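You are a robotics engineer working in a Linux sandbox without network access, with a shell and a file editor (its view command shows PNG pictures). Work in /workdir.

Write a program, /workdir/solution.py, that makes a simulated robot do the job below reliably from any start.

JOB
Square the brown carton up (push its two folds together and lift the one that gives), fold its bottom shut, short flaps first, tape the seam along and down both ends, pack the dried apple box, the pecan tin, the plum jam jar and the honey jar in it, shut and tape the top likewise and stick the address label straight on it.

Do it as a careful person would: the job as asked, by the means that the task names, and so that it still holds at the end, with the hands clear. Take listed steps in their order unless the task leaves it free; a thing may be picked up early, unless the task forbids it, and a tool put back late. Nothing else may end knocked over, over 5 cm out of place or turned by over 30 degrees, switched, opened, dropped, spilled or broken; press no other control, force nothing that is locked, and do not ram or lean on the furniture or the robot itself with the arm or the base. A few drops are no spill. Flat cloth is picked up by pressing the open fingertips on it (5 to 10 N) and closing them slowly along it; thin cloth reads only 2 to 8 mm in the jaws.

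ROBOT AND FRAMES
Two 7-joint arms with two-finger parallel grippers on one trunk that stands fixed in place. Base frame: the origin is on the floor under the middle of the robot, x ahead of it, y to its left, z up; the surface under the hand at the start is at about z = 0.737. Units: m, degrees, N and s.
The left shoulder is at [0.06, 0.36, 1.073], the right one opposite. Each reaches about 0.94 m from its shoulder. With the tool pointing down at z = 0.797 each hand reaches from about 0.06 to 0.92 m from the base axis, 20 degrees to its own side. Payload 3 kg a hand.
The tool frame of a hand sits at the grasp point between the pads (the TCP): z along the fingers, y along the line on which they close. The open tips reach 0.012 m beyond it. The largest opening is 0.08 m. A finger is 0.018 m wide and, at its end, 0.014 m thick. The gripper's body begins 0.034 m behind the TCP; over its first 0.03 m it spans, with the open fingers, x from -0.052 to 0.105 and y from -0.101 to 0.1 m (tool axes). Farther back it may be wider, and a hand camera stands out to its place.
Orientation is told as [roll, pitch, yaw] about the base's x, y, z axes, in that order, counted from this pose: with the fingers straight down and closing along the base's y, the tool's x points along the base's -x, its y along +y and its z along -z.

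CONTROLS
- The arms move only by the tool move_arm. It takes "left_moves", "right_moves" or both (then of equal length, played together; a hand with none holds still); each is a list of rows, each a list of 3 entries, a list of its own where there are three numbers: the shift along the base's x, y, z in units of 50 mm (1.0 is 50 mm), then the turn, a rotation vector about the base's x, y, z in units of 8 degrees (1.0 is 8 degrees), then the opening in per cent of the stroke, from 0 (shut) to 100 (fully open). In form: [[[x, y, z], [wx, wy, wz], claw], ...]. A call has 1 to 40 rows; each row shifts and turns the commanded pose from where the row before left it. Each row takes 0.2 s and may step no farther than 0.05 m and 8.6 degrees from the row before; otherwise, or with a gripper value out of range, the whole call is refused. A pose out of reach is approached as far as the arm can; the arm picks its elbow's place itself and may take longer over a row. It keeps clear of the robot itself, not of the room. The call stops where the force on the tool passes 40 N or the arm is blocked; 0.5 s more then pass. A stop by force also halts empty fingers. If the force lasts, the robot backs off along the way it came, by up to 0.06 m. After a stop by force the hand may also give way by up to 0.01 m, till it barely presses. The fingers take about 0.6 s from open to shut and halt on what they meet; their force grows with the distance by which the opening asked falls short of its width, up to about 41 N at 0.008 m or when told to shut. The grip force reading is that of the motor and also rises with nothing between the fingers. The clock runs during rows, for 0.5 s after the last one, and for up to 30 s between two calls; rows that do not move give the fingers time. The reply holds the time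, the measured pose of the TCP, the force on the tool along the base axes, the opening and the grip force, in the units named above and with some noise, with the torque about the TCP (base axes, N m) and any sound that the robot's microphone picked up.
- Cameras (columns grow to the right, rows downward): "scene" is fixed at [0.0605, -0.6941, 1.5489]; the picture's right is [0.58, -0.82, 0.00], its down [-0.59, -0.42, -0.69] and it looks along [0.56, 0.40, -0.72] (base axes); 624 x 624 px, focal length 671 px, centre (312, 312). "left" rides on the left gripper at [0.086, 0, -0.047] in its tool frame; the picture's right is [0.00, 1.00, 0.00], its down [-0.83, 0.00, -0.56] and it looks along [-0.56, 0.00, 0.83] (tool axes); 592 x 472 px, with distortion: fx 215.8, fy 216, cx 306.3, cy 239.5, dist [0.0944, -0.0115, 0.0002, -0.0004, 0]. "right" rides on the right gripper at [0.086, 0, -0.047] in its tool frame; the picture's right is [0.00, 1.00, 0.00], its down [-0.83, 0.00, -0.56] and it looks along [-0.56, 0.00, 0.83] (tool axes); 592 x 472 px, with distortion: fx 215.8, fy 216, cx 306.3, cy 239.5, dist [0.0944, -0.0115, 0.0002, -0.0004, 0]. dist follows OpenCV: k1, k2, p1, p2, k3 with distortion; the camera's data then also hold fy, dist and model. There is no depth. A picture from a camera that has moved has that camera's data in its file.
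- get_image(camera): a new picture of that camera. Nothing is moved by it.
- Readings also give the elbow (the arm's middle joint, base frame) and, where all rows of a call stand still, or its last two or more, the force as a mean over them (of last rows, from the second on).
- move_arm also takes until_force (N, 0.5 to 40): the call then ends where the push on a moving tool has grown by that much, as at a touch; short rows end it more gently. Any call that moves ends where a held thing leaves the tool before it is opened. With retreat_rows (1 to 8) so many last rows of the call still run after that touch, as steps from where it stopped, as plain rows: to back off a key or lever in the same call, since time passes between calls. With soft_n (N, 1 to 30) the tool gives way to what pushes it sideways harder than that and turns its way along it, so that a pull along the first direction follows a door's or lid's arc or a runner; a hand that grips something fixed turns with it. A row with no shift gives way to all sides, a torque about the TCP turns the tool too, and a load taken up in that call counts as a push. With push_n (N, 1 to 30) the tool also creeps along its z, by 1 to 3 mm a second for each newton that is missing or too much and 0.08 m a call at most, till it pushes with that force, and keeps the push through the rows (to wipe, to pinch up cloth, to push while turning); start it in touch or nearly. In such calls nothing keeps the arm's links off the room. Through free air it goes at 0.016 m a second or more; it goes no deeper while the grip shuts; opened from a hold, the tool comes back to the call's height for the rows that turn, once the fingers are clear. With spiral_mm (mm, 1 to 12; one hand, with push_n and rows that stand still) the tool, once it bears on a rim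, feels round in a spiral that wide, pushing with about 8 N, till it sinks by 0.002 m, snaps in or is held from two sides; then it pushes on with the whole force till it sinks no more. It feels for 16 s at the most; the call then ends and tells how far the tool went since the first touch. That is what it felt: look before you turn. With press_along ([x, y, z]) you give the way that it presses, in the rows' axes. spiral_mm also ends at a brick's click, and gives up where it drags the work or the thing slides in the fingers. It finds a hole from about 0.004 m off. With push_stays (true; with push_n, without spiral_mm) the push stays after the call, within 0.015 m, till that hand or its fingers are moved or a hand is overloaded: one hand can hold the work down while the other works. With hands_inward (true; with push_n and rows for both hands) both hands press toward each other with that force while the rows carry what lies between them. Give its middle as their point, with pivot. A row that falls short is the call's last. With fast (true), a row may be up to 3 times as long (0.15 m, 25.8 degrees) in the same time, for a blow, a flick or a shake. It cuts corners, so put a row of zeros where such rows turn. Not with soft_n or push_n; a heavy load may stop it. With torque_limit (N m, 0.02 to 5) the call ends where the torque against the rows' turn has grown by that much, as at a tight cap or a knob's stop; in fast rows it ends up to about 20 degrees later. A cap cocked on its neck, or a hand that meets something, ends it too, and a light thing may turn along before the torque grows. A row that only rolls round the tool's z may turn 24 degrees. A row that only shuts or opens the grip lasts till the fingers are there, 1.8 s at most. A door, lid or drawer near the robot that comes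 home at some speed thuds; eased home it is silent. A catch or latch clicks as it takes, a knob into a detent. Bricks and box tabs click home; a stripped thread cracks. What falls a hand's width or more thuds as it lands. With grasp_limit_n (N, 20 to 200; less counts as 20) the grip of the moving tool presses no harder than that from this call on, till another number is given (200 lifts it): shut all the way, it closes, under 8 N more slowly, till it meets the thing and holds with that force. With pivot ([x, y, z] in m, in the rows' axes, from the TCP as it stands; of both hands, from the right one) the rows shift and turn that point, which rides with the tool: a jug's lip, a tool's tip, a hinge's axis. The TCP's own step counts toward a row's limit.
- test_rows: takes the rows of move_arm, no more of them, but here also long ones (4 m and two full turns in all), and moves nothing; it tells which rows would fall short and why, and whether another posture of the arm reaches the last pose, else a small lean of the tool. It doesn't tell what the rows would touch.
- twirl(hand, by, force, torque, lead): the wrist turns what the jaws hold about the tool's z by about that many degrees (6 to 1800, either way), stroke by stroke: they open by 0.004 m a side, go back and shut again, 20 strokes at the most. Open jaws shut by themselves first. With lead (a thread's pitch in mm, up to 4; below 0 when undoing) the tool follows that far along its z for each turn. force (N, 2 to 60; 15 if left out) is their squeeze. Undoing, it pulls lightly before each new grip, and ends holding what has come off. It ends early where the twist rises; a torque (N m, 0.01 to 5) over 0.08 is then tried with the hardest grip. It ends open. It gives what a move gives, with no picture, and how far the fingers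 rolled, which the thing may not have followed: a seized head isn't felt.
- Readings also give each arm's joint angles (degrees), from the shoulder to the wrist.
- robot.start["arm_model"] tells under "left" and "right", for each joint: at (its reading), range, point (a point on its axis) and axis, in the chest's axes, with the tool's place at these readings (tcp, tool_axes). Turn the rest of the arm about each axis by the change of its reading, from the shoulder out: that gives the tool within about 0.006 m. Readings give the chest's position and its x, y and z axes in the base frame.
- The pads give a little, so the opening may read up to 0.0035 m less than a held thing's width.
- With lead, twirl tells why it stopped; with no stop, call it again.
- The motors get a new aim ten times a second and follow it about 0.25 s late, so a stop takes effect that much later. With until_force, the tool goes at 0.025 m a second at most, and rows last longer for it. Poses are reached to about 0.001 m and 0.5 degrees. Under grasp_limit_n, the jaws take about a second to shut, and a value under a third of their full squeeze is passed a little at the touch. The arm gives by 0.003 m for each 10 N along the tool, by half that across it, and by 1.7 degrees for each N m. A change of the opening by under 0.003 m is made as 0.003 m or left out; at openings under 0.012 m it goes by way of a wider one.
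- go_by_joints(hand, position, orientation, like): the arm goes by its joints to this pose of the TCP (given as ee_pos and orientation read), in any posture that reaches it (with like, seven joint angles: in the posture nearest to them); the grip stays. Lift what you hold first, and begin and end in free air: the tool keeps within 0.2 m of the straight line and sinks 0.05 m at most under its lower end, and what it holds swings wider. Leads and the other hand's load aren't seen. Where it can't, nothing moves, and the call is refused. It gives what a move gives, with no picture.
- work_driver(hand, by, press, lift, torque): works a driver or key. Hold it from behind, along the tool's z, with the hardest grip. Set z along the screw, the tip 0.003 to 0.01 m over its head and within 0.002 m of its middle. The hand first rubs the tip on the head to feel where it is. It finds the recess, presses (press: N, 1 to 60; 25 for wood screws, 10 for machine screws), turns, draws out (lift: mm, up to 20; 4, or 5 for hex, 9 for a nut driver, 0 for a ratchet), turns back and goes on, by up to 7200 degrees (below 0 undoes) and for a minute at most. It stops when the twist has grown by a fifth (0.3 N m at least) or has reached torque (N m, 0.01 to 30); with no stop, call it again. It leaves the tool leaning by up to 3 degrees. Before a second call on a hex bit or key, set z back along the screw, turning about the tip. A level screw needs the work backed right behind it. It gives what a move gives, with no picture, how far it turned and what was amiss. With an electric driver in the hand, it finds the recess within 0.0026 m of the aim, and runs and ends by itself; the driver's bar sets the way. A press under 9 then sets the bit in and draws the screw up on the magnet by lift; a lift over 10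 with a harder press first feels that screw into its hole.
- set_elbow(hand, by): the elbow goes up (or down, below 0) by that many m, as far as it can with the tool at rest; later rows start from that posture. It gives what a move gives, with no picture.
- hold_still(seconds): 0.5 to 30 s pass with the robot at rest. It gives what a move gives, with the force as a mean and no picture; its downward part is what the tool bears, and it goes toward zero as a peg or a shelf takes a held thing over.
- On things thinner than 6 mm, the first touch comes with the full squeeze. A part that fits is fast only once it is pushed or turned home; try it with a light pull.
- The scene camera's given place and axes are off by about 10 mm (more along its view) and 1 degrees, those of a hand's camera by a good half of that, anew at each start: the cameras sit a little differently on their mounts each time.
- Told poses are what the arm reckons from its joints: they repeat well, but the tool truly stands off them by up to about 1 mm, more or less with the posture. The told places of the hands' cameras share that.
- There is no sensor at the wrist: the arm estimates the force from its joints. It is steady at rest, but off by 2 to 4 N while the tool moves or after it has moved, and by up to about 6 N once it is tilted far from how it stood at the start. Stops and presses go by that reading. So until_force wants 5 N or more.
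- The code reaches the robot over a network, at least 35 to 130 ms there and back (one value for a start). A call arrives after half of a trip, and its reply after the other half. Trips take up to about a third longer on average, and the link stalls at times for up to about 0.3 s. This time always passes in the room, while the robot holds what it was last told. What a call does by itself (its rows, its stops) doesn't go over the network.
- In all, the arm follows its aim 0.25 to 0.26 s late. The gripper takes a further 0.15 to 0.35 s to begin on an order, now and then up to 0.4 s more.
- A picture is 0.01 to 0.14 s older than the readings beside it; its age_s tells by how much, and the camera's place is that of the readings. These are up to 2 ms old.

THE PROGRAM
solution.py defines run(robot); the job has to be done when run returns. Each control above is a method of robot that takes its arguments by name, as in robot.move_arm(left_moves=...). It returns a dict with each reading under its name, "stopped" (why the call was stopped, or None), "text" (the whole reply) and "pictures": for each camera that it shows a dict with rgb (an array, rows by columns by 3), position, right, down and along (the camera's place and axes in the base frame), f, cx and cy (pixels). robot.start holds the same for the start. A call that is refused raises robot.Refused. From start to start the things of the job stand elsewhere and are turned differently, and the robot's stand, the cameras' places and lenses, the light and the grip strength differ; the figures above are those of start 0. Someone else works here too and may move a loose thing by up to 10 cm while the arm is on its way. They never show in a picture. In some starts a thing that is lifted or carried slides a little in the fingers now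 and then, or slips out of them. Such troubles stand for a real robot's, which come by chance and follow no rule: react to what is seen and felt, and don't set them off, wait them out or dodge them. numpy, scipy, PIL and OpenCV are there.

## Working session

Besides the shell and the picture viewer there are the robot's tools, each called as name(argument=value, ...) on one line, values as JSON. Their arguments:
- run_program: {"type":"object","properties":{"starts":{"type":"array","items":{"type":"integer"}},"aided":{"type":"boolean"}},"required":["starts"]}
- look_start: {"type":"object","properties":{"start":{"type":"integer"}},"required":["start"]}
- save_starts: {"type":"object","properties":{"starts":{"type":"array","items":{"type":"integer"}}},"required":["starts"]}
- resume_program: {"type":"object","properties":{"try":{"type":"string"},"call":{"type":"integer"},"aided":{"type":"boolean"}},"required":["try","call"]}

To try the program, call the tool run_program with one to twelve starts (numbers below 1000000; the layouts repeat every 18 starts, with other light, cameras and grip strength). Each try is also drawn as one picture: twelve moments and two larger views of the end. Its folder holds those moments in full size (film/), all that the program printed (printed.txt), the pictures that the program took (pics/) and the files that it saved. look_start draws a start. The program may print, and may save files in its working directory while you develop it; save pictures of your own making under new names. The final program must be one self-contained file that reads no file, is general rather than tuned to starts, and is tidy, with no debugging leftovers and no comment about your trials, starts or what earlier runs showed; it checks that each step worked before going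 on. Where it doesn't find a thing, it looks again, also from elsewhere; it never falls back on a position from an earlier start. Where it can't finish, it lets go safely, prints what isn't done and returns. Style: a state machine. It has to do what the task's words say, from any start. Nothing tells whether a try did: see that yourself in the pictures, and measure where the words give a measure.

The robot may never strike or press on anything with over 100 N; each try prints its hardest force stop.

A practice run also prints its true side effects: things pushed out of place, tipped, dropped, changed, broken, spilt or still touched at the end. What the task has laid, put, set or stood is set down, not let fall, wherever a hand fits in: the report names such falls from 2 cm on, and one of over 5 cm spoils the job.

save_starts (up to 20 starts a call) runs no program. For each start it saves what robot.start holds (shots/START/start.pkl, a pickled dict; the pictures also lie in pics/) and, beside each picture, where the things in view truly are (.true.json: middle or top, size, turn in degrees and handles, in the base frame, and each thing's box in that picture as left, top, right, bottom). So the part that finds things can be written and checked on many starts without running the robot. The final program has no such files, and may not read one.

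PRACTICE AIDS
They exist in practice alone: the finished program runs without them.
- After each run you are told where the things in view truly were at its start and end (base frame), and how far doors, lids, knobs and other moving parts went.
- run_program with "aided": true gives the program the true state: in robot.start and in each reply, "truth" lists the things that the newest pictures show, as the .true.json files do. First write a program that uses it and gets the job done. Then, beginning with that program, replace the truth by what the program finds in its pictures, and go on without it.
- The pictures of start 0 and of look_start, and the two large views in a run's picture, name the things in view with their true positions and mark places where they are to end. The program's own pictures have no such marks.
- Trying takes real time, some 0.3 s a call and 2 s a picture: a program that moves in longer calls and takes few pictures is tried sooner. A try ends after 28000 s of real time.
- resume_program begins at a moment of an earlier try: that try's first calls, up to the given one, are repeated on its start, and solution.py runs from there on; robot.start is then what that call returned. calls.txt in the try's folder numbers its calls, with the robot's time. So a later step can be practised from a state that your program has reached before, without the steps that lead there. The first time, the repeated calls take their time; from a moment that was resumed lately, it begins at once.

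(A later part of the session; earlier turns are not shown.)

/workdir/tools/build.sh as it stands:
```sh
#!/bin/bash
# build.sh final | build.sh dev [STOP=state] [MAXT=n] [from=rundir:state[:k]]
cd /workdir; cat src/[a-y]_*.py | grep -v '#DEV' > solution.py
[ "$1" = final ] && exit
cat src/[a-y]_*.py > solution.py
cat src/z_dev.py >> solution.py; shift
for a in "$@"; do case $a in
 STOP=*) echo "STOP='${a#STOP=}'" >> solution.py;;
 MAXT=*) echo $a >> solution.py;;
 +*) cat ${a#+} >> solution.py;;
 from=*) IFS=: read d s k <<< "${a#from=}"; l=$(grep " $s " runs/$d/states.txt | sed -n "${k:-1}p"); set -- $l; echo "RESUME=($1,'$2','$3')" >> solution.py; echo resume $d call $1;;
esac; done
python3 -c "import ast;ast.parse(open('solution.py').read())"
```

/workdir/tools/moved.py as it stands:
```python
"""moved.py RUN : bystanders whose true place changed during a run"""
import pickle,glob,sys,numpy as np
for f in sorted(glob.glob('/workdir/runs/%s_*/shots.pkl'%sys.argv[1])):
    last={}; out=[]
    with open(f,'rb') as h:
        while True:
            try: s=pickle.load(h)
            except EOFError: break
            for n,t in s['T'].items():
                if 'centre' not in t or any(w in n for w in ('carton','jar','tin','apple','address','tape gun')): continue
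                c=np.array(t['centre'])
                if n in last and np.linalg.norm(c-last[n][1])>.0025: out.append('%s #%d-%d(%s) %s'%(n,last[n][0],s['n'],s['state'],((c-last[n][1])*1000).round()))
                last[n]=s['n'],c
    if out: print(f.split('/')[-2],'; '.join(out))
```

```bash
cd /workdir && tools/build.sh final; wc -l solution.py; grep -n "log(\|truth\|DEV\|open(" solution.py | head; python3 - <<'E'
import ast,re,collections
src=open('/workdir/solution.py').read(); t=ast.parse(src)
names=collections.Counter(re.findall(r'[A-Za-z_]\w*',src))
d=set()
for n in ast.walk(t):
    if isinstance(n,(ast.FunctionDef,ast.ClassDef)): d.add(n.name)
    elif isinstance(n,ast.Name) and isinstance(n.ctx,ast.Store): d.add(n.id)
    elif isinstance(n,ast.Attribute) and isinstance(n.ctx,ast.Store): d.add(n.attr)
    elif isinstance(n,(ast.Import,ast.ImportFrom)):
        for a in n.names: d.add((a.asname or a.name).split('.')[0])
    elif isinstance(n,ast.arg): d.add(n.arg)
print([x for x in d if names[x]<2])
print(max(len(l) for l in src.splitlines()))
E
cat tools/sum.sh
```

```text
2165 solution.py
156:    level = np.log(rgb + 4.0)
['__call__']
127
#!/bin/bash
# sum.sh run : troubles and ends per start
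for d in /workdir/runs/$1_start*; do echo "## ${d##*_}: $(grep -E '^END' $d/log.txt)"; grep -B1 -E '^(TROUBLE|CRASH)' $d/log.txt | grep -v '^--' | sed -E 's/ \(the readings.*//; s/; the commanded.*//' | cut -c1-${W:-200}; done
grep -H -E 'leant|was blocked' /workdir/runs/$1_start*/log.txt | sed 's/.*_start//' | sed -E "s# (M[-0-9.,]+|[a-z]+-?[0-9]+|c[-0-9,]+)\b##g" | cut -c1-150 | head -12
python3 /workdir/tools/moved.py $1 | cut -c1-300
```

run_program(starts=[2000,2001,2002,2003,2004,2005,2006,2007,2008,2009,2010,2011])

```text
start 2000: the program ran to its end; ended at 1172 s after 596 calls; force stops 0; side effects: none; picture: runs/080_start2000/film.png
truly, at the start (base frame, m): brown carton middle [0.654, -0.03, 0.744], turned -98.0 degrees; dried apple box middle [0.476, 0.25, 0.759], turned -70.0 degrees; brown carton inside top [0.61, -0.024, 0.83], turned -98.0 degrees; pecan tin middle [0.639, 0.345, 0.757], turned -26.0 degrees; plum jam jar middle [0.6, 0.172, 0.77], turned 115.0 degrees; honey jar middle [0.462, 0.143, 0.77], turned -80.0 degrees; address label middle [0.701, 0.204, 0.817], turned -95.0 degrees; brown carton back bottom flap middle [0.538, -0.185, 0.753], turned to 0.0 degrees (shut 90.0, open 0.0); brown carton right bottom flap middle [0.537, -0.221, 0.747], turned to -0.0 degrees (shut 90.0, open 0.0); brown carton back wall middle [0.631, -0.198, 0.753], turned to 178.0 degrees (shut 90.0, open 0.0); brown carton front bottom flap middle [0.561, -0.017, 0.744], turned to 0.0 degrees (shut 90.0, open 0.0); brown carton left bottom flap middle [0.57, 0.017, 0.75], turned to 0.0 degrees (shut 90.0, open 0.0); brown carton left wall middle [0.659, 0.005, 0.75], turned to 2.0 degrees (shut 90.0, open 0.0); brown carton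 back top flap middle [0.724, -0.211, 0.753], turned to 0.0 degrees (shut 90.0, open 0.0); brown carton front top flap middle [0.747, -0.043, 0.744], turned to 0.0 degrees (shut 90.0, open 0.0); brown carton left top flap middle [0.748, -0.008, 0.75], turned to 0.0 degrees (shut 90.0, open 0.0)
truly, at the end (base frame, m): brown carton middle [0.557, -0.242, 0.794], turned -170.0 degrees; address label middle [0.536, -0.113, 0.847], turned -79.0 degrees
truly, parts that move: brown carton back bottom flap turns from 90 (shut) to 0 (open) degrees: 0 at the start, 0 to 90.3 on the way, 90 at the end; brown carton right bottom flap turns from 90 (shut) to 0 (open) degrees: -0 at the start, -0 to 144.8 on the way, 89.7 at the end; brown carton back wall turns from 90 (shut) to 0 (open) degrees: 178 at the start, 45 to 178 on the way, 92 at the end; brown carton front bottom flap turns from 90 (shut) to 0 (open) degrees: 0 at the start, -0.1 to 90.3 on the way, 90 at the end; brown carton left bottom flap turns from 90 (shut) to 0 (open) degrees: 0 at the start, 0 to 146.2 on the way, 89.7 at the end; brown carton left wall turns from 90 (shut) to 0 (open) degrees: 2 at the start, 2 to 135 on the way, 88 at the end; brown carton back top flap turns from 90 (shut) to 0 (open) degrees: 0 at the start, -5.1 to 90.3 on the way, 90.3 at the end; brown carton front top flap turns from 90 (shut) to 0 (open) degrees: 0 at the start, -85.8 to 90.3 on the way, 90.2 at the end
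The carton is packed, taped and labelled.

start 2001: the program ran to its end; ended at 1179 s after 603 calls; force stops 0; side effects: none; picture: runs/080_start2001/film.png
truly, at the start (base frame, m): brown carton middle [0.637, -0.069, 0.746], turned -83.0 degrees; dried apple box middle [0.53, 0.323, 0.761], turned 49.0 degrees; brown carton inside top [0.593, -0.075, 0.833], turned -83.0 degrees; pecan tin middle [0.662, 0.188, 0.759], turned 19.0 degrees; plum jam jar middle [0.627, 0.27, 0.773], turned 92.0 degrees; honey jar middle [0.555, 0.163, 0.773], turned 120.0 degrees; address label middle [0.788, 0.193, 0.819], turned -109.0 degrees; brown carton back bottom flap middle [0.565, -0.25, 0.756], turned to 0.0 degrees (shut 90.0, open 0.0); brown carton back wall middle [0.659, -0.238, 0.756], turned to 178.0 degrees (shut 90.0, open 0.0); brown carton front bottom flap middle [0.544, -0.081, 0.746], turned to 0.0 degrees (shut 90.0, open 0.0); brown carton left bottom flap middle [0.543, -0.046, 0.753], turned to 0.0 degrees (shut 90.0, open 0.0); brown carton left wall middle [0.633, -0.034, 0.753], turned to 2.0 degrees (shut 90.0, open 0.0); brown carton back top flap middle [0.752, -0.226, 0.756], turned to 0.0 degrees (shut 90.0, open 0.0); brown carton front top flap middle [0.73, -0.057, 0.746], turned to 0.0 degrees (shut 90.0, open 0.0); brown carton left top flap middle [0.722, -0.023, 0.753], turned to 0.0 degrees (shut 90.0, open 0.0); red tape gun middle [0.676, -0.516, 0.773], turned 21.0 degrees
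truly, at the end (base frame, m): brown carton middle [0.6, -0.299, 0.797], turned 174.0 degrees; address label middle [0.614, -0.172, 0.849], turned -96.0 degrees
truly, parts that move: brown carton back bottom flap turns from 90 (shut) to 0 (open) degrees: 0 at the start, 0 to 90.3 on the way, 90 at the end; brown carton back wall turns from 90 (shut) to 0 (open) degrees: 178 at the start, 45 to 178 on the way, 92.2 at the end; brown carton front bottom flap turns from 90 (shut) to 0 (open) degrees: 0 at the start, -0.3 to 90.3 on the way, 90 at the end; brown carton left bottom flap turns from 90 (shut) to 0 (open) degrees: 0 at the start, 0 to 145.2 on the way, 89.7 at the end; brown carton left wall turns from 90 (shut) to 0 (open) degrees: 2 at the start, 2 to 135 on the way, 87.8 at the end; brown carton back top flap turns from 90 (shut) to 0 (open) degrees: 0 at the start, -5.6 to 90.3 on the way, 90.2 at the end; brown carton front top flap turns from 90 (shut) to 0 (open) degrees: 0 at the start, -85.5 to 90.3 on the way, 90.2 at the end; brown carton left top flap turns from 90 (shut) to 0 (open) degrees: 0 at the start, -1.1 to 131.3 on the way, 90 at the end
Trying to make room for the carton: stopped in row 3 (left hand): the held thing left the tool; the commanded pose is now the measured one
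The carton is packed, taped and labelled.

start 2002: the program ran to its end; ended at 1301 s after 660 calls; force stops 1, the hardest at 40 N; side effects: none; picture: runs/080_start2002/film.png
truly, at the start (base frame, m): brown carton middle [0.693, -0.065, 0.733], turned -73.0 degrees; dried apple box middle [0.564, 0.147, 0.748], turned -101.0 degrees; brown carton inside top [0.651, -0.078, 0.82], turned -73.0 degrees; pecan tin middle [0.559, 0.279, 0.746], turned -96.0 degrees; plum jam jar middle [0.5, 0.03, 0.76], turned -50.0 degrees; honey jar middle [0.708, 0.142, 0.76], turned 117.0 degrees; address label middle [0.712, 0.281, 0.807], turned -99.0 degrees; brown carton back bottom flap middle [0.653, -0.255, 0.743], turned to 0.0 degrees (shut 90.0, open 0.0); brown carton right bottom flap middle [0.667, -0.287, 0.736], turned to -0.0 degrees (shut 90.0, open 0.0); brown carton back wall middle [0.743, -0.228, 0.743], turned to 178.0 degrees (shut 90.0, open 0.0); brown carton front bottom flap middle [0.604, -0.092, 0.733], turned to 0.0 degrees (shut 90.0, open 0.0); brown carton left bottom flap middle [0.597, -0.058, 0.74], turned to 0.0 degrees (shut 90.0, open 0.0); brown carton right wall middle [0.753, -0.261, 0.736], turned to 2.0 degrees (shut 90.0, open 0.0); brown carton left wall middle [0.683, -0.031, 0.74], turned to 2.0 degrees (shut 90.0, open 0.0); brown carton back top flap middle [0.833, -0.2, 0.743], turned to 0.0 degrees (shut 90.0, open 0.0); brown carton front top flap middle [0.783, -0.038, 0.733], turned to 0.0 degrees (shut 90.0, open 0.0)
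truly, at the end (base frame, m): brown carton middle [0.611, -0.279, 0.784], turned 171.0 degrees; address label middle [0.63, -0.15, 0.836], turned -99.0 degrees
truly, parts that move: brown carton back bottom flap turns from 90 (shut) to 0 (open) degrees: 0 at the start, 0 to 90.3 on the way, 90 at the end; brown carton right bottom flap turns from 90 (shut) to 0 (open) degrees: -0 at the start, -0 to 145.5 on the way, 89.7 at the end; brown carton back wall turns from 90 (shut) to 0 (open) degrees: 178 at the start, 45 to 178 on the way, 92.3 at the end; brown carton front bottom flap turns from 90 (shut) to 0 (open) degrees: 0 at the start, -0.2 to 90.3 on the way, 90 at the end; brown carton left bottom flap turns from 90 (shut) to 0 (open) degrees: 0 at the start, 0 to 145.9 on the way, 89.7 at the end; brown carton right wall turns from 90 (shut) to 0 (open) degrees: 2 at the start, 2 to 135 on the way, 87.7 at the end; brown carton left wall turns from 90 (shut) to 0 (open) degrees: 2 at the start, 2 to 135 on the way, 87.7 at the end; brown carton back top flap turns from 90 (shut) to 0 (open) degrees: 0 at the start, -5.5 to 90.3 on the way, 90.2 at the end
Trying to tape the bottom: stopped in row 4 (right hand): the held thing left the tool; the commanded pose is now the measured one
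Trying to pack the goods: stopped in row 8 (left hand): the held thing left the tool; the commanded pose is now the measured one
The carton is packed, taped and labelled.

start 2003: the program ran to its end; ended at 1179 s after 612 calls; force stops 0; side effects: none; picture: runs/080_start2003/film.png
truly, at the start (base frame, m): brown carton middle [0.622, -0.127, 0.749], turned -90.0 degrees; dried apple box middle [0.473, 0.182, 0.764], turned -56.0 degrees; brown carton inside top [0.578, -0.126, 0.836], turned -90.0 degrees; pecan tin middle [0.586, 0.22, 0.762], turned -176.0 degrees; plum jam jar middle [0.572, 0.139, 0.776], turned -98.0 degrees; honey jar middle [0.476, 0.031, 0.776], turned -84.0 degrees; address label middle [0.713, 0.138, 0.822], turned -90.0 degrees; brown carton back bottom flap middle [0.527, -0.296, 0.759], turned to 0.0 degrees (shut 90.0, open 0.0); brown carton back wall middle [0.621, -0.297, 0.759], turned to 178.0 degrees (shut 90.0, open 0.0); brown carton right bottom flap middle [0.531, -0.331, 0.752], turned to -0.0 degrees (shut 90.0, open 0.0); brown carton right wall middle [0.621, -0.332, 0.752], turned to 2.0 degrees (shut 90.0, open 0.0); label feeder middle [0.739, 0.138, 0.785], turned -90.0 degrees; brown carton back top flap middle [0.715, -0.297, 0.759], turned to 0.0 degrees (shut 90.0, open 0.0); brown carton right top flap middle [0.711, -0.332, 0.752], turned to -0.0 degrees (shut 90.0, open 0.0); brown carton front bottom flap middle [0.528, -0.126, 0.749], turned to 0.0 degrees (shut 90.0, open 0.0); brown carton left bottom flap middle [0.532, -0.091, 0.756], turned to 0.0 degrees (shut 90.0, open 0.0)
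truly, at the end (base frame, m): brown carton middle [0.566, -0.205, 0.8], turned -169.0 degrees; address label middle [0.54, -0.079, 0.852], turned -79.0 degrees; red tape gun middle [0.629, -0.545, 0.776], turned 10.0 degrees
truly, parts that move: brown carton back bottom flap turns from 90 (shut) to 0 (open) degrees: 0 at the start, 0 to 90.3 on the way, 90 at the end; brown carton back wall turns from 90 (shut) to 0 (open) degrees: 178 at the start, 45 to 178 on the way, 92.2 at the end; brown carton right bottom flap turns from 90 (shut) to 0 (open) degrees: -0 at the start, -0 to 145.7 on the way, 89.7 at the end; brown carton right wall turns from 90 (shut) to 0 (open) degrees: 2 at the start, 2 to 135 on the way, 87.8 at the end; brown carton back top flap turns from 90 (shut) to 0 (open) degrees: 0 at the start, -5.1 to 90.3 on the way, 90.2 at the end; brown carton right top flap turns from 90 (shut) to 0 (open) degrees: -0 at the start, -0.3 to 135 on the way, 90 at the end; brown carton front bottom flap turns from 90 (shut) to 0 (open) degrees: 0 at the start, 0 to 90.3 on the way, 90 at the end; brown carton left bottom flap turns from 90 (shut) to 0 (open) degrees: 0 at the start, 0 to 146.3 on the way, 89.7 at the end
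The carton is packed, taped and labelled.

start 2004: the program ran to its end; ended at 1391 s after 678 calls; force stops 1, the hardest at 40 N; side effects: none; picture: runs/080_start2004/film.png
truly, at the start (base frame, m): brown carton middle [0.454, -0.181, 0.748], turned -70.0 degrees; dried apple box middle [0.344, 0.191, 0.763], turned -89.0 degrees; brown carton inside top [0.412, -0.197, 0.834], turned -70.0 degrees; pecan tin middle [0.448, 0.237, 0.761], turned -69.0 degrees; plum jam jar middle [0.493, 0.058, 0.774], turned -89.0 degrees; honey jar middle [0.394, 0.026, 0.774], turned -93.0 degrees; address label middle [0.597, 0.122, 0.821], turned -79.0 degrees; label feeder middle [0.623, 0.127, 0.783], turned -79.0 degrees; brown carton front top flap middle [0.542, -0.149, 0.748], turned to 0.0 degrees (shut 90.0, open 0.0); brown carton back top flap middle [0.601, -0.308, 0.758], turned to 0.0 degrees (shut 90.0, open 0.0); brown carton left top flap middle [0.526, -0.117, 0.755], turned to 0.0 degrees (shut 90.0, open 0.0); brown carton back wall middle [0.513, -0.341, 0.758], turned to 178.0 degrees (shut 90.0, open 0.0); brown carton left wall middle [0.442, -0.148, 0.755], turned to 2.0 degrees (shut 90.0, open 0.0); brown carton front bottom flap middle [0.366, -0.214, 0.748], turned to 0.0 degrees (shut 90.0, open 0.0); brown carton back bottom flap middle [0.425, -0.373, 0.758], turned to 0.0 degrees (shut 90.0, open 0.0); brown carton left bottom flap middle [0.357, -0.179, 0.755], turned to 0.0 degrees (shut 90.0, open 0.0)
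truly, at the end (base frame, m): brown carton middle [0.528, -0.307, 0.798], turned -172.0 degrees; address label middle [0.508, -0.182, 0.851], turned -82.0 degrees; strainer hopper middle [0.548, 0.595, 0.782], turned -85.0 degrees; red tape gun middle [0.604, -0.577, 0.775], turned 22.0 degrees
truly, parts that move: brown carton front top flap turns from 90 (shut) to 0 (open) degrees: 0 at the start, -85.7 to 90.3 on the way, 90.2 at the end; brown carton back top flap turns from 90 (shut) to 0 (open) degrees: 0 at the start, -5.6 to 90.3 on the way, 90.2 at the end; brown carton left top flap turns from 90 (shut) to 0 (open) degrees: 0 at the start, -0.6 to 131.5 on the way, 90 at the end; brown carton back wall turns from 90 (shut) to 0 (open) degrees: 178 at the start, 45 to 178 on the way, 92.2 at the end; brown carton left wall turns from 90 (shut) to 0 (open) degrees: 2 at the start, 2 to 135 on the way, 87.8 at the end; brown carton front bottom flap turns from 90 (shut) to 0 (open) degrees: 0 at the start, -0.2 to 90.3 on the way, 90 at the end; brown carton back bottom flap turns from 90 (shut) to 0 (open) degrees: 0 at the start, 0 to 90.3 on the way, 90 at the end; brown carton left bottom flap turns from 90 (shut) to 0 (open) degrees: 0 at the start, 0 to 147.8 on the way, 89.7 at the end
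Trying to square the carton up: stopped in row 5 (left hand): the force on the tool passed its limit at 40 N (the readings are from after the stop); the commanded pose is now the measured one
The carton is packed, taped and labelled.

start 2005: the program ran to its end; ended at 1186 s after 603 calls; force stops 0; side effects: none; picture: runs/080_start2005/film.png
truly, at the start (base frame, m): brown carton middle [0.65, -0.17, 0.744], turned -122.0 degrees; dried apple box middle [0.461, 0.055, 0.759], turned -97.0 degrees; brown carton inside top [0.612, -0.146, 0.831], turned -122.0 degrees; pecan tin middle [0.513, 0.206, 0.757], turned 119.0 degrees; plum jam jar middle [0.414, 0.244, 0.771], turned 98.0 degrees; honey jar middle [0.452, -0.094, 0.771], turned -88.0 degrees; address label middle [0.697, 0.105, 0.817], turned -69.0 degrees; brown carton back top flap middle [0.641, -0.364, 0.754], turned to 0.0 degrees (shut 90.0, open 0.0); brown carton back wall middle [0.561, -0.314, 0.754], turned to 178.0 degrees (shut 90.0, open 0.0); brown carton right top flap middle [0.619, -0.391, 0.747], turned to -0.0 degrees (shut 90.0, open 0.0); brown carton right wall middle [0.542, -0.344, 0.747], turned to 2.0 degrees (shut 90.0, open 0.0); label feeder middle [0.722, 0.114, 0.78], turned -69.0 degrees; brown carton back bottom flap middle [0.481, -0.265, 0.754], turned to 0.0 degrees (shut 90.0, open 0.0); brown carton front top flap middle [0.73, -0.219, 0.744], turned to 0.0 degrees (shut 90.0, open 0.0); brown carton right bottom flap middle [0.466, -0.297, 0.747], turned to -0.0 degrees (shut 90.0, open 0.0); brown carton left top flap middle [0.745, -0.187, 0.751], turned to 0.0 degrees (shut 90.0, open 0.0)
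truly, at the end (base frame, m): brown carton middle [0.554, -0.354, 0.794], turned -174.0 degrees; address label middle [0.539, -0.227, 0.847], turned -84.0 degrees; strainer hopper middle [0.62, 0.583, 0.778], turned -87.0 degrees; red tape gun middle [0.637, -0.547, 0.771], turned 24.0 degrees; brown carton front top flap middle [0.55, -0.311, 0.845], turned to 90.2 degrees (shut 90.0, open 0.0)
truly, parts that move: brown carton back top flap turns from 90 (shut) to 0 (open) degrees: 0 at the start, -5.3 to 90.3 on the way, 90.2 at the end; brown carton back wall turns from 90 (shut) to 0 (open) degrees: 178 at the start, 45 to 178 on the way, 92.2 at the end; brown carton right top flap turns from 90 (shut) to 0 (open) degrees: -0 at the start, -0 to 131.8 on the way, 90 at the end; brown carton right wall turns from 90 (shut) to 0 (open) degrees: 2 at the start, 2 to 135 on the way, 87.8 at the end; brown carton back bottom flap turns from 90 (shut) to 0 (open) degrees: 0 at the start, 0 to 90.3 on the way, 90 at the end; brown carton front top flap turns from 90 (shut) to 0 (open) degrees: 0 at the start, -86.5 to 90.3 on the way, 90.2 at the end; brown carton right bottom flap turns from 90 (shut) to 0 (open) degrees: -0 at the start, -0 to 146.2 on the way, 89.7 at the end; brown carton left top flap turns from 90 (shut) to 0 (open) degrees: 0 at the start, -0.5 to 133.5 on the way, 90 at the end
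The carton is packed, taped and labelled.

start 2006: the program ran to its end; ended at 1160 s after 592 calls; force stops 0; side effects: none; picture: runs/080_start2006/film.png
truly, at the start (base frame, m): brown carton middle [0.581, -0.105, 0.736], turned -85.0 degrees; dried apple box middle [0.516, 0.069, 0.751], turned -172.0 degrees; brown carton inside top [0.536, -0.11, 0.823], turned -85.0 degrees; pecan tin middle [0.562, 0.171, 0.749], turned -90.0 degrees; plum jam jar middle [0.567, 0.27, 0.763], turned -176.0 degrees; honey jar middle [0.41, 0.239, 0.763], turned 2.0 degrees; address label middle [0.645, 0.167, 0.81], turned -85.0 degrees; brown carton back bottom flap middle [0.504, -0.283, 0.746], turned to 0.0 degrees (shut 90.0, open 0.0); brown carton front bottom flap middle [0.487, -0.114, 0.736], turned to 0.0 degrees (shut 90.0, open 0.0); brown carton back wall middle [0.597, -0.274, 0.746], turned to 178.0 degrees (shut 90.0, open 0.0); brown carton left bottom flap middle [0.488, -0.079, 0.743], turned to 0.0 degrees (shut 90.0, open 0.0); brown carton right bottom flap middle [0.511, -0.318, 0.739], turned to -0.0 degrees (shut 90.0, open 0.0); brown carton left wall middle [0.578, -0.07, 0.743], turned to 2.0 degrees (shut 90.0, open 0.0); brown carton right wall middle [0.6, -0.31, 0.739], turned to 2.0 degrees (shut 90.0, open 0.0); brown carton back top flap middle [0.69, -0.266, 0.746], turned to 0.0 degrees (shut 90.0, open 0.0); brown carton front top flap middle [0.674, -0.096, 0.736], turned to 0.0 degrees (shut 90.0, open 0.0)
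truly, at the end (base frame, m): brown carton middle [0.552, -0.185, 0.787], turned -166.0 degrees; address label middle [0.52, -0.059, 0.839], turned -76.0 degrees; strainer hopper middle [0.586, 0.633, 0.77], turned -85.0 degrees; red tape gun middle [0.63, -0.521, 0.763], turned 16.0 degrees
truly, parts that move: brown carton back bottom flap turns from 90 (shut) to 0 (open) degrees: 0 at the start, 0 to 90.3 on the way, 90 at the end; brown carton front bottom flap turns from 90 (shut) to 0 (open) degrees: 0 at the start, 0 to 90.3 on the way, 90 at the end; brown carton back wall turns from 90 (shut) to 0 (open) degrees: 178 at the start, 45 to 178 on the way, 91.6 at the end; brown carton left bottom flap turns from 90 (shut) to 0 (open) degrees: 0 at the start, 0 to 147.4 on the way, 89.7 at the end; brown carton right bottom flap turns from 90 (shut) to 0 (open) degrees: -0 at the start, -0 to 146.3 on the way, 89.7 at the end; brown carton left wall turns from 90 (shut) to 0 (open) degrees: 2 at the start, 2 to 135 on the way, 88.4 at the end; brown carton right wall turns from 90 (shut) to 0 (open) degrees: 2 at the start, 2 to 135 on the way, 88.4 at the end; brown carton back top flap turns from 90 (shut) to 0 (open) degrees: 0 at the start, -5.3 to 90.3 on the way, 90.2 at the end
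Trying to pack the goods: the right hand cannot take the dried apple box where it is
The carton is packed, taped and labelled.

start 2007: the program ran to its end; ended at 1321 s after 647 calls; force stops 2, the hardest at 40 N; side effects: none; picture: runs/080_start2007/film.png
truly, at the start (base frame, m): brown carton middle [0.593, -0.285, 0.751], turned -94.0 degrees; dried apple box middle [0.54, 0.137, 0.766], turned -176.0 degrees; brown carton inside top [0.548, -0.282, 0.838], turned -94.0 degrees; pecan tin middle [0.601, 0.01, 0.764], turned 22.0 degrees; plum jam jar middle [0.474, -0.06, 0.778], turned -155.0 degrees; honey jar middle [0.611, -0.112, 0.778], turned -3.0 degrees; address label middle [0.721, 0.023, 0.824], turned -77.0 degrees; brown carton back bottom flap middle [0.487, -0.448, 0.761], turned to 0.0 degrees (shut 90.0, open 0.0); brown carton right bottom flap middle [0.488, -0.484, 0.754], turned to -0.0 degrees (shut 90.0, open 0.0); brown carton back wall middle [0.581, -0.455, 0.761], turned to 178.0 degrees (shut 90.0, open 0.0); brown carton front bottom flap middle [0.499, -0.279, 0.751], turned to 0.0 degrees (shut 90.0, open 0.0); brown carton right wall middle [0.578, -0.49, 0.754], turned to 2.0 degrees (shut 90.0, open 0.0); brown carton left bottom flap middle [0.505, -0.244, 0.758], turned to 0.0 degrees (shut 90.0, open 0.0); brown carton left wall middle [0.595, -0.25, 0.758], turned to 2.0 degrees (shut 90.0, open 0.0); label feeder middle [0.746, 0.028, 0.787], turned -77.0 degrees; brown carton back top flap middle [0.674, -0.461, 0.761], turned to 0.0 degrees (shut 90.0, open 0.0)
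truly, at the end (base frame, m): brown carton middle [0.566, -0.288, 0.802], turned -171.0 degrees; dried apple box middle [0.54, 0.137, 0.766], turned -176.0 degrees; pecan tin middle [0.521, -0.818, 0.764], turned 23.0 degrees; plum jam jar middle [0.837, 0.138, 0.775], turned 122.0 degrees; honey jar middle [0.661, 0.139, 0.778], turned -48.0 degrees; address label middle [0.721, 0.023, 0.824], turned -77.0 degrees; red tape gun middle [0.527, -0.688, 0.778], turned 8.0 degrees; brown carton front top flap middle [0.566, -0.288, 0.895], turned to 0.5 degrees (shut 90.0, open 0.0)
truly, parts that move: brown carton back bottom flap turns from 90 (shut) to 0 (open) degrees: 0 at the start, 0 to 90.3 on the way, 90.2 at the end; brown carton right bottom flap turns from 90 (shut) to 0 (open) degrees: -0 at the start, -0 to 145.4 on the way, 90 at the end; brown carton back wall turns from 90 (shut) to 0 (open) degrees: 178 at the start, 45 to 178 on the way, 92.3 at the end; brown carton front bottom flap turns from 90 (shut) to 0 (open) degrees: 0 at the start, 0 to 90.3 on the way, 90.2 at the end; brown carton right wall turns from 90 (shut) to 0 (open) degrees: 2 at the start, 2 to 135 on the way, 87.7 at the end; brown carton left bottom flap turns from 90 (shut) to 0 (open) degrees: 0 at the start, 0 to 144.7 on the way, 90 at the end; brown carton left wall turns from 90 (shut) to 0 (open) degrees: 2 at the start, 2 to 135 on the way, 87.7 at the end; brown carton back top flap turns from 90 (shut) to 0 (open) degrees: 0 at the start, -0.6 to 1.3 on the way, 1 at the end
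Trying to make room for the carton: stopped in row 5 (right hand): the held thing left the tool; the commanded pose is now the measured one
Trying to make room for the carton: the plum jam jar is nowhere to be seen
Trying to make room for the carton: the plum jam jar is nowhere to be seen
Trying to make room for the carton: the fingers do not get round the plum jam jar
Trying to turn it upright: the plum jam jar is nowhere to be seen
Trying to turn it upright: the fingers do not get round the plum jam jar
Trying to turn it upright: the fingers do not get round the plum jam jar
Trying to turn it upright: the plum jam jar is nowhere to be seen
Not done: turn it upright; open it for packing; pack the goods; see that they are all in; fold the top's short flaps; fold the top's long flaps; tape the top; lay the label on; press the label down

start 2008: the program ran to its end; ended at 1094 s after 559 calls; force stops 0; side effects: none; picture: runs/080_start2008/film.png
truly, at the start (base frame, m): brown carton middle [0.584, -0.123, 0.739], turned -82.0 degrees; dried apple box middle [0.407, 0.28, 0.754], turned 69.0 degrees; brown carton inside top [0.54, -0.13, 0.826], turned -82.0 degrees; pecan tin middle [0.498, 0.174, 0.752], turned 19.0 degrees; plum jam jar middle [0.558, 0.079, 0.766], turned -99.0 degrees; honey jar middle [0.379, 0.094, 0.766], turned -7.0 degrees; address label middle [0.611, 0.208, 0.813], turned -98.0 degrees; label feeder middle [0.637, 0.205, 0.775], turned -98.0 degrees; brown carton back wall middle [0.609, -0.291, 0.749], turned to 178.0 degrees (shut 90.0, open 0.0); brown carton back top flap middle [0.702, -0.278, 0.749], turned to 0.0 degrees (shut 90.0, open 0.0); brown carton back bottom flap middle [0.516, -0.305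, 0.749], turned to 0.0 degrees (shut 90.0, open 0.0); brown carton front top flap middle [0.677, -0.109, 0.739], turned to 0.0 degrees (shut 90.0, open 0.0); brown carton left top flap middle [0.668, -0.075, 0.746], turned to 0.0 degrees (shut 90.0, open 0.0); brown carton left wall middle [0.579, -0.088, 0.746], turned to 2.0 degrees (shut 90.0, open 0.0); brown carton front bottom flap middle [0.491, -0.137, 0.739], turned to 0.0 degrees (shut 90.0, open 0.0); brown carton left bottom flap middle [0.49, -0.102, 0.746], turned to 0.0 degrees (shut 90.0, open 0.0)
truly, at the end (base frame, m): brown carton middle [0.554, -0.295, 0.79], turned -170.0 degrees; address label middle [0.533, -0.169, 0.842], turned -80.0 degrees
truly, parts that move: brown carton back wall turns from 90 (shut) to 0 (open) degrees: 178 at the start, 45 to 178 on the way, 92.3 at the end; brown carton back top flap turns from 90 (shut) to 0 (open) degrees: 0 at the start, -5.2 to 90.3 on the way, 90.2 at the end; brown carton back bottom flap turns from 90 (shut) to 0 (open) degrees: 0 at the start, 0 to 90.3 on the way, 90 at the end; brown carton front top flap turns from 90 (shut) to 0 (open) degrees: 0 at the start, -85.6 to 90.3 on the way, 90.2 at the end; brown carton left top flap turns from 90 (shut) to 0 (open) degrees: 0 at the start, -0.4 to 130.9 on the way, 90 at the end; brown carton left wall turns from 90 (shut) to 0 (open) degrees: 2 at the start, 2 to 135 on the way, 87.7 at the end; brown carton front bottom flap turns from 90 (shut) to 0 (open) degrees: 0 at the start, 0 to 90.3 on the way, 90 at the end; brown carton left bottom flap turns from 90 (shut) to 0 (open) degrees: 0 at the start, 0 to 147.3 on the way, 89.7 at the end
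The carton is packed, taped and labelled.

start 2009: the program ran to its end; ended at 1259 s after 620 calls; force stops 1, the hardest at 40 N; side effects: none; picture: runs/080_start2009/film.png
truly, at the start (base frame, m): brown carton middle [0.65, -0.242, 0.733], turned -114.0 degrees; dried apple box middle [0.519, 0.06, 0.748], turned -152.0 degrees; brown carton inside top [0.61, -0.224, 0.82], turned -114.0 degrees; pecan tin middle [0.591, 0.176, 0.746], turned 160.0 degrees; plum jam jar middle [0.589, -0.051, 0.76], turned 137.0 degrees; honey jar middle [0.479, 0.164, 0.76], turned 37.0 degrees; address label middle [0.762, -0.025, 0.806], turned -83.0 degrees; brown carton back bottom flap middle [0.494, -0.358, 0.743], turned to 0.0 degrees (shut 90.0, open 0.0); brown carton right bottom flap middle [0.483, -0.391, 0.736], turned to -0.0 degrees (shut 90.0, open 0.0); brown carton back wall middle [0.58, -0.397, 0.743], turned to 178.0 degrees (shut 90.0, open 0.0); brown carton right wall middle [0.565, -0.429, 0.736], turned to 2.0 degrees (shut 90.0, open 0.0); brown carton front bottom flap middle [0.565, -0.203, 0.733], turned to 0.0 degrees (shut 90.0, open 0.0); label feeder middle [0.788, -0.022, 0.769], turned -83.0 degrees; brown carton left bottom flap middle [0.583, -0.173, 0.74], turned to 0.0 degrees (shut 90.0, open 0.0); brown carton left wall middle [0.665, -0.21, 0.74], turned to 2.0 degrees (shut 90.0, open 0.0); brown carton back top flap middle [0.665, -0.436, 0.743], turned to 0.0 degrees (shut 90.0, open 0.0)
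truly, at the end (base frame, m): brown carton middle [0.562, -0.324, 0.783], turned -178.0 degrees; address label middle [0.557, -0.196, 0.836], turned -88.0 degrees
truly, parts that move: brown carton back bottom flap turns from 90 (shut) to 0 (open) degrees: 0 at the start, -0.1 to 90.3 on the way, 90 at the end; brown carton right bottom flap turns from 90 (shut) to 0 (open) degrees: -0 at the start, -0 to 144.7 on the way, 89.7 at the end; brown carton back wall turns from 90 (shut) to 0 (open) degrees: 178 at the start, 45 to 178 on the way, 92.2 at the end; brown carton right wall turns from 90 (shut) to 0 (open) degrees: 2 at the start, 2 to 135 on the way, 87.8 at the end; brown carton front bottom flap turns from 90 (shut) to 0 (open) degrees: 0 at the start, -0.1 to 90.3 on the way, 90 at the end; brown carton left bottom flap turns from 90 (shut) to 0 (open) degrees: 0 at the start, -0.9 to 146 on the way, 89.7 at the end; brown carton left wall turns from 90 (shut) to 0 (open) degrees: 2 at the start, 2 to 135 on the way, 87.8 at the end; brown carton back top flap turns from 90 (shut) to 0 (open) degrees: 0 at the start, -5.6 to 90.3 on the way, 90.2 at the end
Trying to square the carton up: stopped in row 3 (right hand): the force on the tool passed its limit at 40 N (the readings are from after the stop); the commanded pose is now the measured one
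Trying to tape the bottom: stopped in row 7 (right hand): the held thing left the tool; the commanded pose is now the measured one
The carton is packed, taped and labelled.

start 2010: the program ran to its end; ended at 1253 s after 623 calls; force stops 1, the hardest at 40 N; side effects: none; picture: runs/080_start2010/film.png
truly, at the start (base frame, m): brown carton middle [0.66, -0.108, 0.742], turned -106.0 degrees; dried apple box middle [0.57, 0.244, 0.757], turned -69.0 degrees; brown carton inside top [0.617, -0.095, 0.829], turned -106.0 degrees; pecan tin middle [0.696, 0.29, 0.755], turned 52.0 degrees; plum jam jar middle [0.684, 0.108, 0.769], turned -157.0 degrees; honey jar middle [0.526, 0.099, 0.769], turned -76.0 degrees; address label middle [0.852, 0.122, 0.815], turned -62.0 degrees; brown carton back bottom flap middle [0.523, -0.245, 0.752], turned to 0.0 degrees (shut 90.0, open 0.0); brown carton back wall middle [0.613, -0.271, 0.752], turned to 178.0 degrees (shut 90.0, open 0.0); brown carton right bottom flap middle [0.517, -0.28, 0.745], turned to -0.0 degrees (shut 90.0, open 0.0); brown carton right wall middle [0.603, -0.305, 0.745], turned to 2.0 degrees (shut 90.0, open 0.0); brown carton front bottom flap middle [0.569, -0.082, 0.742], turned to 0.0 degrees (shut 90.0, open 0.0); brown carton left bottom flap middle [0.583, -0.049, 0.749], turned to 0.0 degrees (shut 90.0, open 0.0); brown carton left wall middle [0.669, -0.074, 0.749], turned to 2.0 degrees (shut 90.0, open 0.0); brown carton back top flap middle [0.703, -0.297, 0.752], turned to 0.0 degrees (shut 90.0, open 0.0); brown carton right top flap middle [0.69, -0.329, 0.745], turned to -0.0 degrees (shut 90.0, open 0.0)
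truly, at the end (base frame, m): brown carton middle [0.602, -0.292, 0.793], turned 176.0 degrees; address label middle [0.617, -0.162, 0.845], turned -92.0 degrees
truly, parts that move: brown carton back bottom flap turns from 90 (shut) to 0 (open) degrees: 0 at the start, 0 to 90.3 on the way, 90 at the end; brown carton back wall turns from 90 (shut) to 0 (open) degrees: 178 at the start, 45 to 178 on the way, 91.8 at the end; brown carton right bottom flap turns from 90 (shut) to 0 (open) degrees: -0 at the start, -0 to 142.7 on the way, 89.7 at the end; brown carton right wall turns from 90 (shut) to 0 (open) degrees: 2 at the start, 2 to 135 on the way, 88.2 at the end; brown carton front bottom flap turns from 90 (shut) to 0 (open) degrees: 0 at the start, -0.1 to 90.3 on the way, 90 at the end; brown carton left bottom flap turns from 90 (shut) to 0 (open) degrees: 0 at the start, 0 to 149.4 on the way, 89.7 at the end; brown carton left wall turns from 90 (shut) to 0 (open) degrees: 2 at the start, 2 to 135 on the way, 88.2 at the end; brown carton back top flap turns from 90 (shut) to 0 (open) degrees: 0 at the start, -5.7 to 90.3 on the way, 90.2 at the end
Trying to square the carton up: stopped in row 4 (right hand): the force on the tool passed its limit at 40 N (the readings are from after the stop); the commanded pose is now the measured one
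Trying to tape the top: stopped in row 3 (right hand): the held thing left the tool; the commanded pose is now the measured one
The carton is packed, taped and labelled.

start 2011: the program ran to its end; ended at 1233 s after 643 calls; force stops 0; side effects: none; picture: runs/080_start2011/film.png
truly, at the start (base frame, m): brown carton middle [0.572, -0.183, 0.735], turned -86.0 degrees; dried apple box middle [0.519, 0.202, 0.75], turned 134.0 degrees; brown carton inside top [0.528, -0.186, 0.821], turned -86.0 degrees; pecan tin middle [0.635, 0.152, 0.748], turned 81.0 degrees; plum jam jar middle [0.611, 0.031, 0.761], turned 94.0 degrees; honey jar middle [0.524, 0.056, 0.761], turned -103.0 degrees; address label middle [0.77, 0.13, 0.808], turned -104.0 degrees; brown carton left bottom flap middle [0.48, -0.154, 0.741], turned to 0.0 degrees (shut 90.0, open 0.0); brown carton left wall middle [0.57, -0.148, 0.741], turned to 2.0 degrees (shut 90.0, open 0.0); brown carton front bottom flap middle [0.479, -0.189, 0.735], turned to 0.0 degrees (shut 90.0, open 0.0); brown carton left top flap middle [0.66, -0.141, 0.741], turned to 0.0 degrees (shut 90.0, open 0.0); brown carton back bottom flap middle [0.491, -0.359, 0.744], turned to 0.0 degrees (shut 90.0, open 0.0); brown carton back wall middle [0.584, -0.352, 0.744], turned to 178.0 degrees (shut 90.0, open 0.0); brown carton front top flap middle [0.666, -0.176, 0.735], turned to 0.0 degrees (shut 90.0, open 0.0); brown carton back top flap middle [0.678, -0.345, 0.744], turned to 0.0 degrees (shut 90.0, open 0.0); label feeder middle [0.795, 0.123, 0.77], turned -104.0 degrees
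truly, at the end (base frame, m): brown carton middle [0.575, -0.374, 0.785], turned -177.0 degrees; address label middle [0.567, -0.246, 0.838], turned -87.0 degrees; brown carton front top flap middle [0.572, -0.331, 0.836], turned to 90.2 degrees (shut 90.0, open 0.0)
truly, parts that move: brown carton left bottom flap turns from 90 (shut) to 0 (open) degrees: 0 at the start, 0 to 146.3 on the way, 89.7 at the end; brown carton left wall turns from 90 (shut) to 0 (open) degrees: 2 at the start, 2 to 135 on the way, 87.8 at the end; brown carton front bottom flap turns from 90 (shut) to 0 (open) degrees: 0 at the start, -0.1 to 90.3 on the way, 90 at the end; brown carton left top flap turns from 90 (shut) to 0 (open) degrees: 0 at the start, -0.6 to 132.8 on the way, 90 at the end; brown carton back bottom flap turns from 90 (shut) to 0 (open) degrees: 0 at the start, 0 to 90.3 on the way, 90 at the end; brown carton back wall turns from 90 (shut) to 0 (open) degrees: 178 at the start, 45 to 178 on the way, 92.2 at the end; brown carton front top flap turns from 90 (shut) to 0 (open) degrees: 0 at the start, -85.8 to 90.3 on the way, 90.2 at the end; brown carton back top flap turns from 90 (shut) to 0 (open) degrees: 0 at the start, -5.8 to 90.3 on the way, 90.2 at the end
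Trying to make room for the carton: stopped in row 12 (left hand): the held thing left the tool; the commanded pose is now the measured one
Trying to make room for the carton: stopped in row 2 (left hand): the held thing left the tool; the commanded pose is now the measured one
The carton is packed, taped and labelled.
```

View /workdir/runs/080_start2007/film.png

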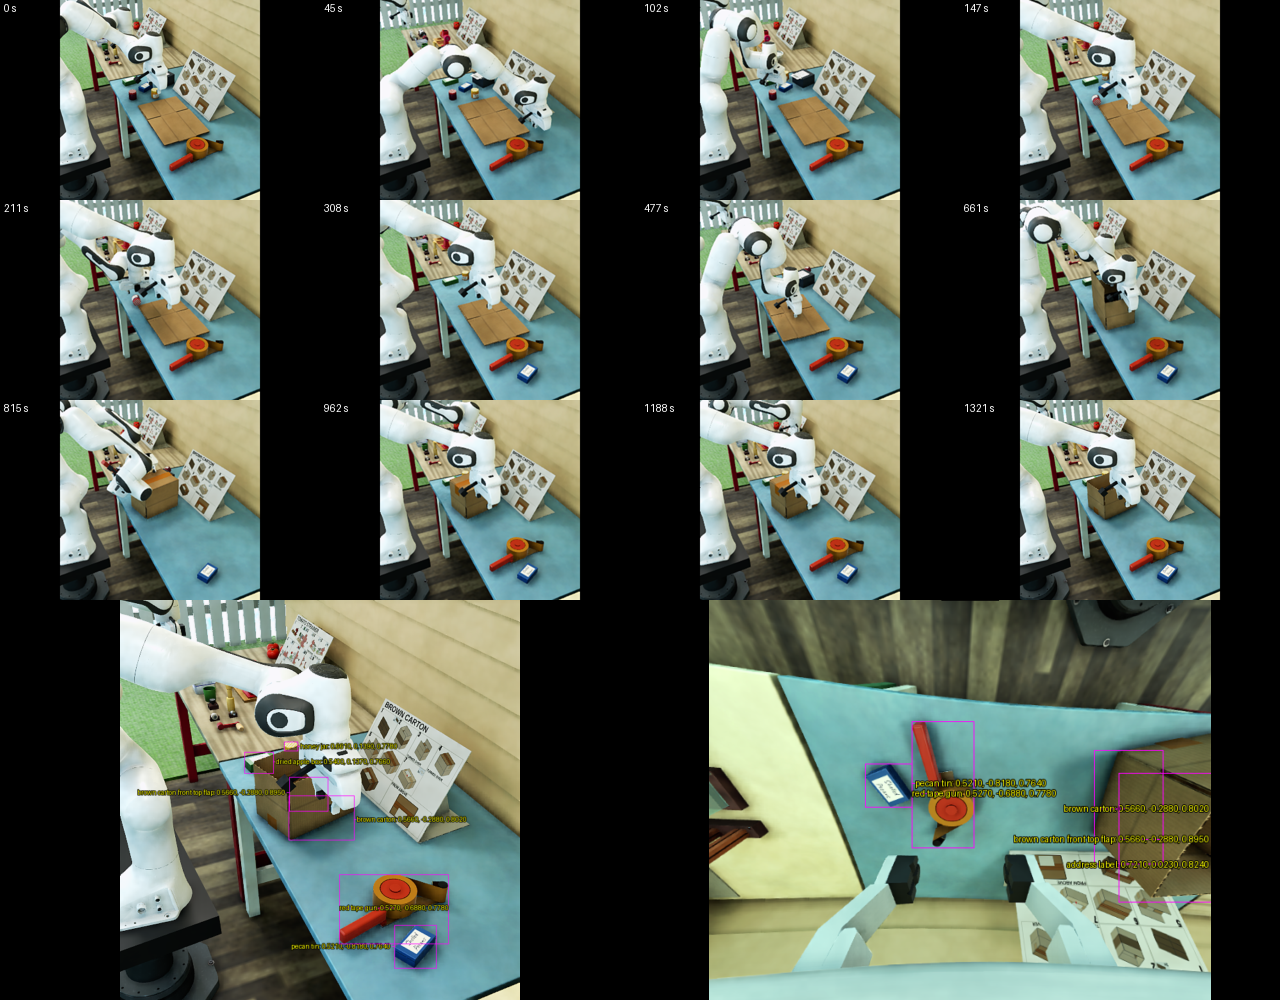

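```bash
cd /workdir && cp solution.py exp/final_080.py; ls runs/080_start2007; ls runs/080_start2007/pics | grep -c png; head -c 600 runs/080_start2007/calls.txt; grep -n -i "stop\|left the" runs/080_start2007/calls.txt | cut -c1-220 | head -30; cat tools/st.py tools/sh.py
```

```text
calls.txt
film
film.png
pics
printed.txt
solution.py
173
1 1.8 s move_arm
2 1.9 s get_image
3 2.0 s get_image
4 5.8 s move_arm
5 7.3 s go_by_joints
6 10.4 s move_arm
7 10.5 s get_image
8 13.7 s move_arm
9 13.8 s get_image
10 17.1 s move_arm
11 17.1 s get_image
12 20.4 s move_arm
13 25.1 s move_arm
14 25.2 s get_image
15 27.5 s move_arm
16 27.5 s get_image
17 30.2 s move_arm
18 30.2 s get_image
19 38.7 s move_arm
20 40.1 s go_by_joints
21 45.1 s move_arm
22 46.2 s move_arm
23 48.8 s move_arm
24 49.6 s move_arm
25 50.5 s move_arm
26 59.3 s move_arm
27 59.4 s get_image
28 59.5 s get_image
29 64.1 s move_arm
30 66.5 s move_arm
31 66.5 s get_image
32 70."""offline access to a dev run: job(run,state,k), shots(run), view(job,shot), plan(job, extra point sets)"""
import glob,pickle,os,sys
_src=''.join(open(f).read() for f in sorted(glob.glob('/workdir/src/[a-z]_*.py')))
open('/tmp/all.py','w').write(_src)
exec(compile(_src,'/tmp/all.py','exec'))
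def log(*a): print(*a)
class _R:
    start=pickle.load(open('/workdir/shots/0/start.pkl','rb')); Refused=KeyError
def job(run,state=None,k=-1):
    L=[l.split() for l in open('/workdir/runs/%s/states.txt'%run)]
    L=[l for l in L if state in (None,l[1])]
    j=Job(_R()); load(j,L[k][2]); return j
def shots(run):
    out={}
    with open('/workdir/runs/%s/shots.pkl'%run,'rb') as f:
        while True:
            try: s=pickle.load(f)
            except EOFError: return out
            s['pic']['rgb']=cv2.imdecode(s['pic']['rgb'],1); out[s['n']]=s
def view(j,s):
    FRESH.clear(); FRESH.update(s['T']); TR.update(s['T'])
    return View(j.arms.cameras[s['hand']],s['pic'],s['pose'],s['w'])
def draw(v,solids=(),pts=None,masks=None):
    im=np.ascontiguousarray(np.clip(v.rgb,0,255).astype(np.uint8))
    if masks: im[v.mask(masks)]=(255,0,255)
    for so in solids:
        for part in so:
            P=np.round(v.project(part)*16).astype(np.int32)
            for r in P: cv2.polylines(im,[r],True,(0,255,0),1,cv2.LINE_AA,4)
            if part.shape[1]==4:
                for a,b in zip(*P): cv2.line(im,tuple(map(int,a)),tuple(map(int,b)),(0,255,0),1,cv2.LINE_AA,4)
    if pts is not None:
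        for p in v.project(pts): cv2.circle(im,(int(p[0]),int(p[1])),1,(255,0,0),-1)
    return im
def sheet(ims,cols=3,scale=1.0,out='/workdir/view/m.png'):
    h,w=max(i.shape[0] for i in ims),max(i.shape[1] for i in ims)
    ims=[np.pad(i,((0,h-i.shape[0]),(0,w-i.shape[1]),(0,0))) for i in ims]
    ims+= [ims[0]*0]*(-len(ims)%cols)
    m=np.vstack([np.hstack(ims[i:i+cols]) for i in range(0,len(ims),cols)])
    cv2.imwrite(out,cv2.resize(m,None,fx=scale,fy=scale,interpolation=cv2.INTER_AREA if scale<1 else cv2.INTER_CUBIC)[...,::-1])
def plan(j,*sets):
    im=np.full((450,700,3),255,np.uint8)
    px=lambda p:np.stack([250-p[...,1]*500,(1.15-p[...,0])*500],-1).astype(np.int32)
    cv2.polylines(im,[px(j.room.top[0])],True,(0,0,0))
    for s,c in zip(sets,((255,0,0),(0,160,0),(0,0,255))):
        for p,q in zip(px(s),s):
            if q[2]-j.room.table<.08: cv2.circle(im,tuple(map(int,p)),1,c,-1)
    for n,f in j.room.things.items():
        for b in f.blocks: cv2.polylines(im,[cv2.convexHull(px(b.reshape(-1,3)))],True,(0,0,0))
        cv2.putText(im,n[:5],tuple(map(int,px(f.origin))),0,.4,(0,0,0))
    return im
def dump(job): return ''
def calibrated(run):
    global log
    keep,log=log,lambda *a:0
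    j=job(run,'survey'); S=shots(run); V=[view(j,s) for s in list(S.values())[:8]]
    T=list(S.values())[3]['T']; c=(vec(*T['brown carton']['centre'])+T['brown carton back wall']['centre'])/2
    j.room.table=TR['pecan tin']['foot_top_z'][0]; j.map_room(V,[c[0],c[1],T['brown carton']['yaw']],.0001); log=keep; return j
"""sh.py RUN cols scale n n n ... : sheet of raw shots"""
import sys,pickle,cv2,numpy as np
out={}
with open('/workdir/runs/%s/shots.pkl'%sys.argv[1],'rb') as f:
    while True:
        try: s=pickle.load(f); out[s['n']]=s
        except EOFError: break
cols,scale=int(sys.argv[2]),float(sys.argv[3]); ns=[int(a) if int(a)>0 else list(out)[int(a)] for a in sys.argv[4:]] or list(out)
ims=[cv2.putText(cv2.imdecode(out[n]['pic']['rgb'],1),str(n),(5,25),0,.8,(255,255,0),2) for n in ns]; ims+=[ims[0]*0]*(-len(ims)%cols)
m=np.vstack([np.hstack(ims[i:i+cols]) for i in range(0,len(ims),cols)])
cv2.imwrite('/workdir/view/m.png',cv2.resize(m,None,fx=scale,fy=scale,interpolation=cv2.INTER_AREA)[...,::-1])
```

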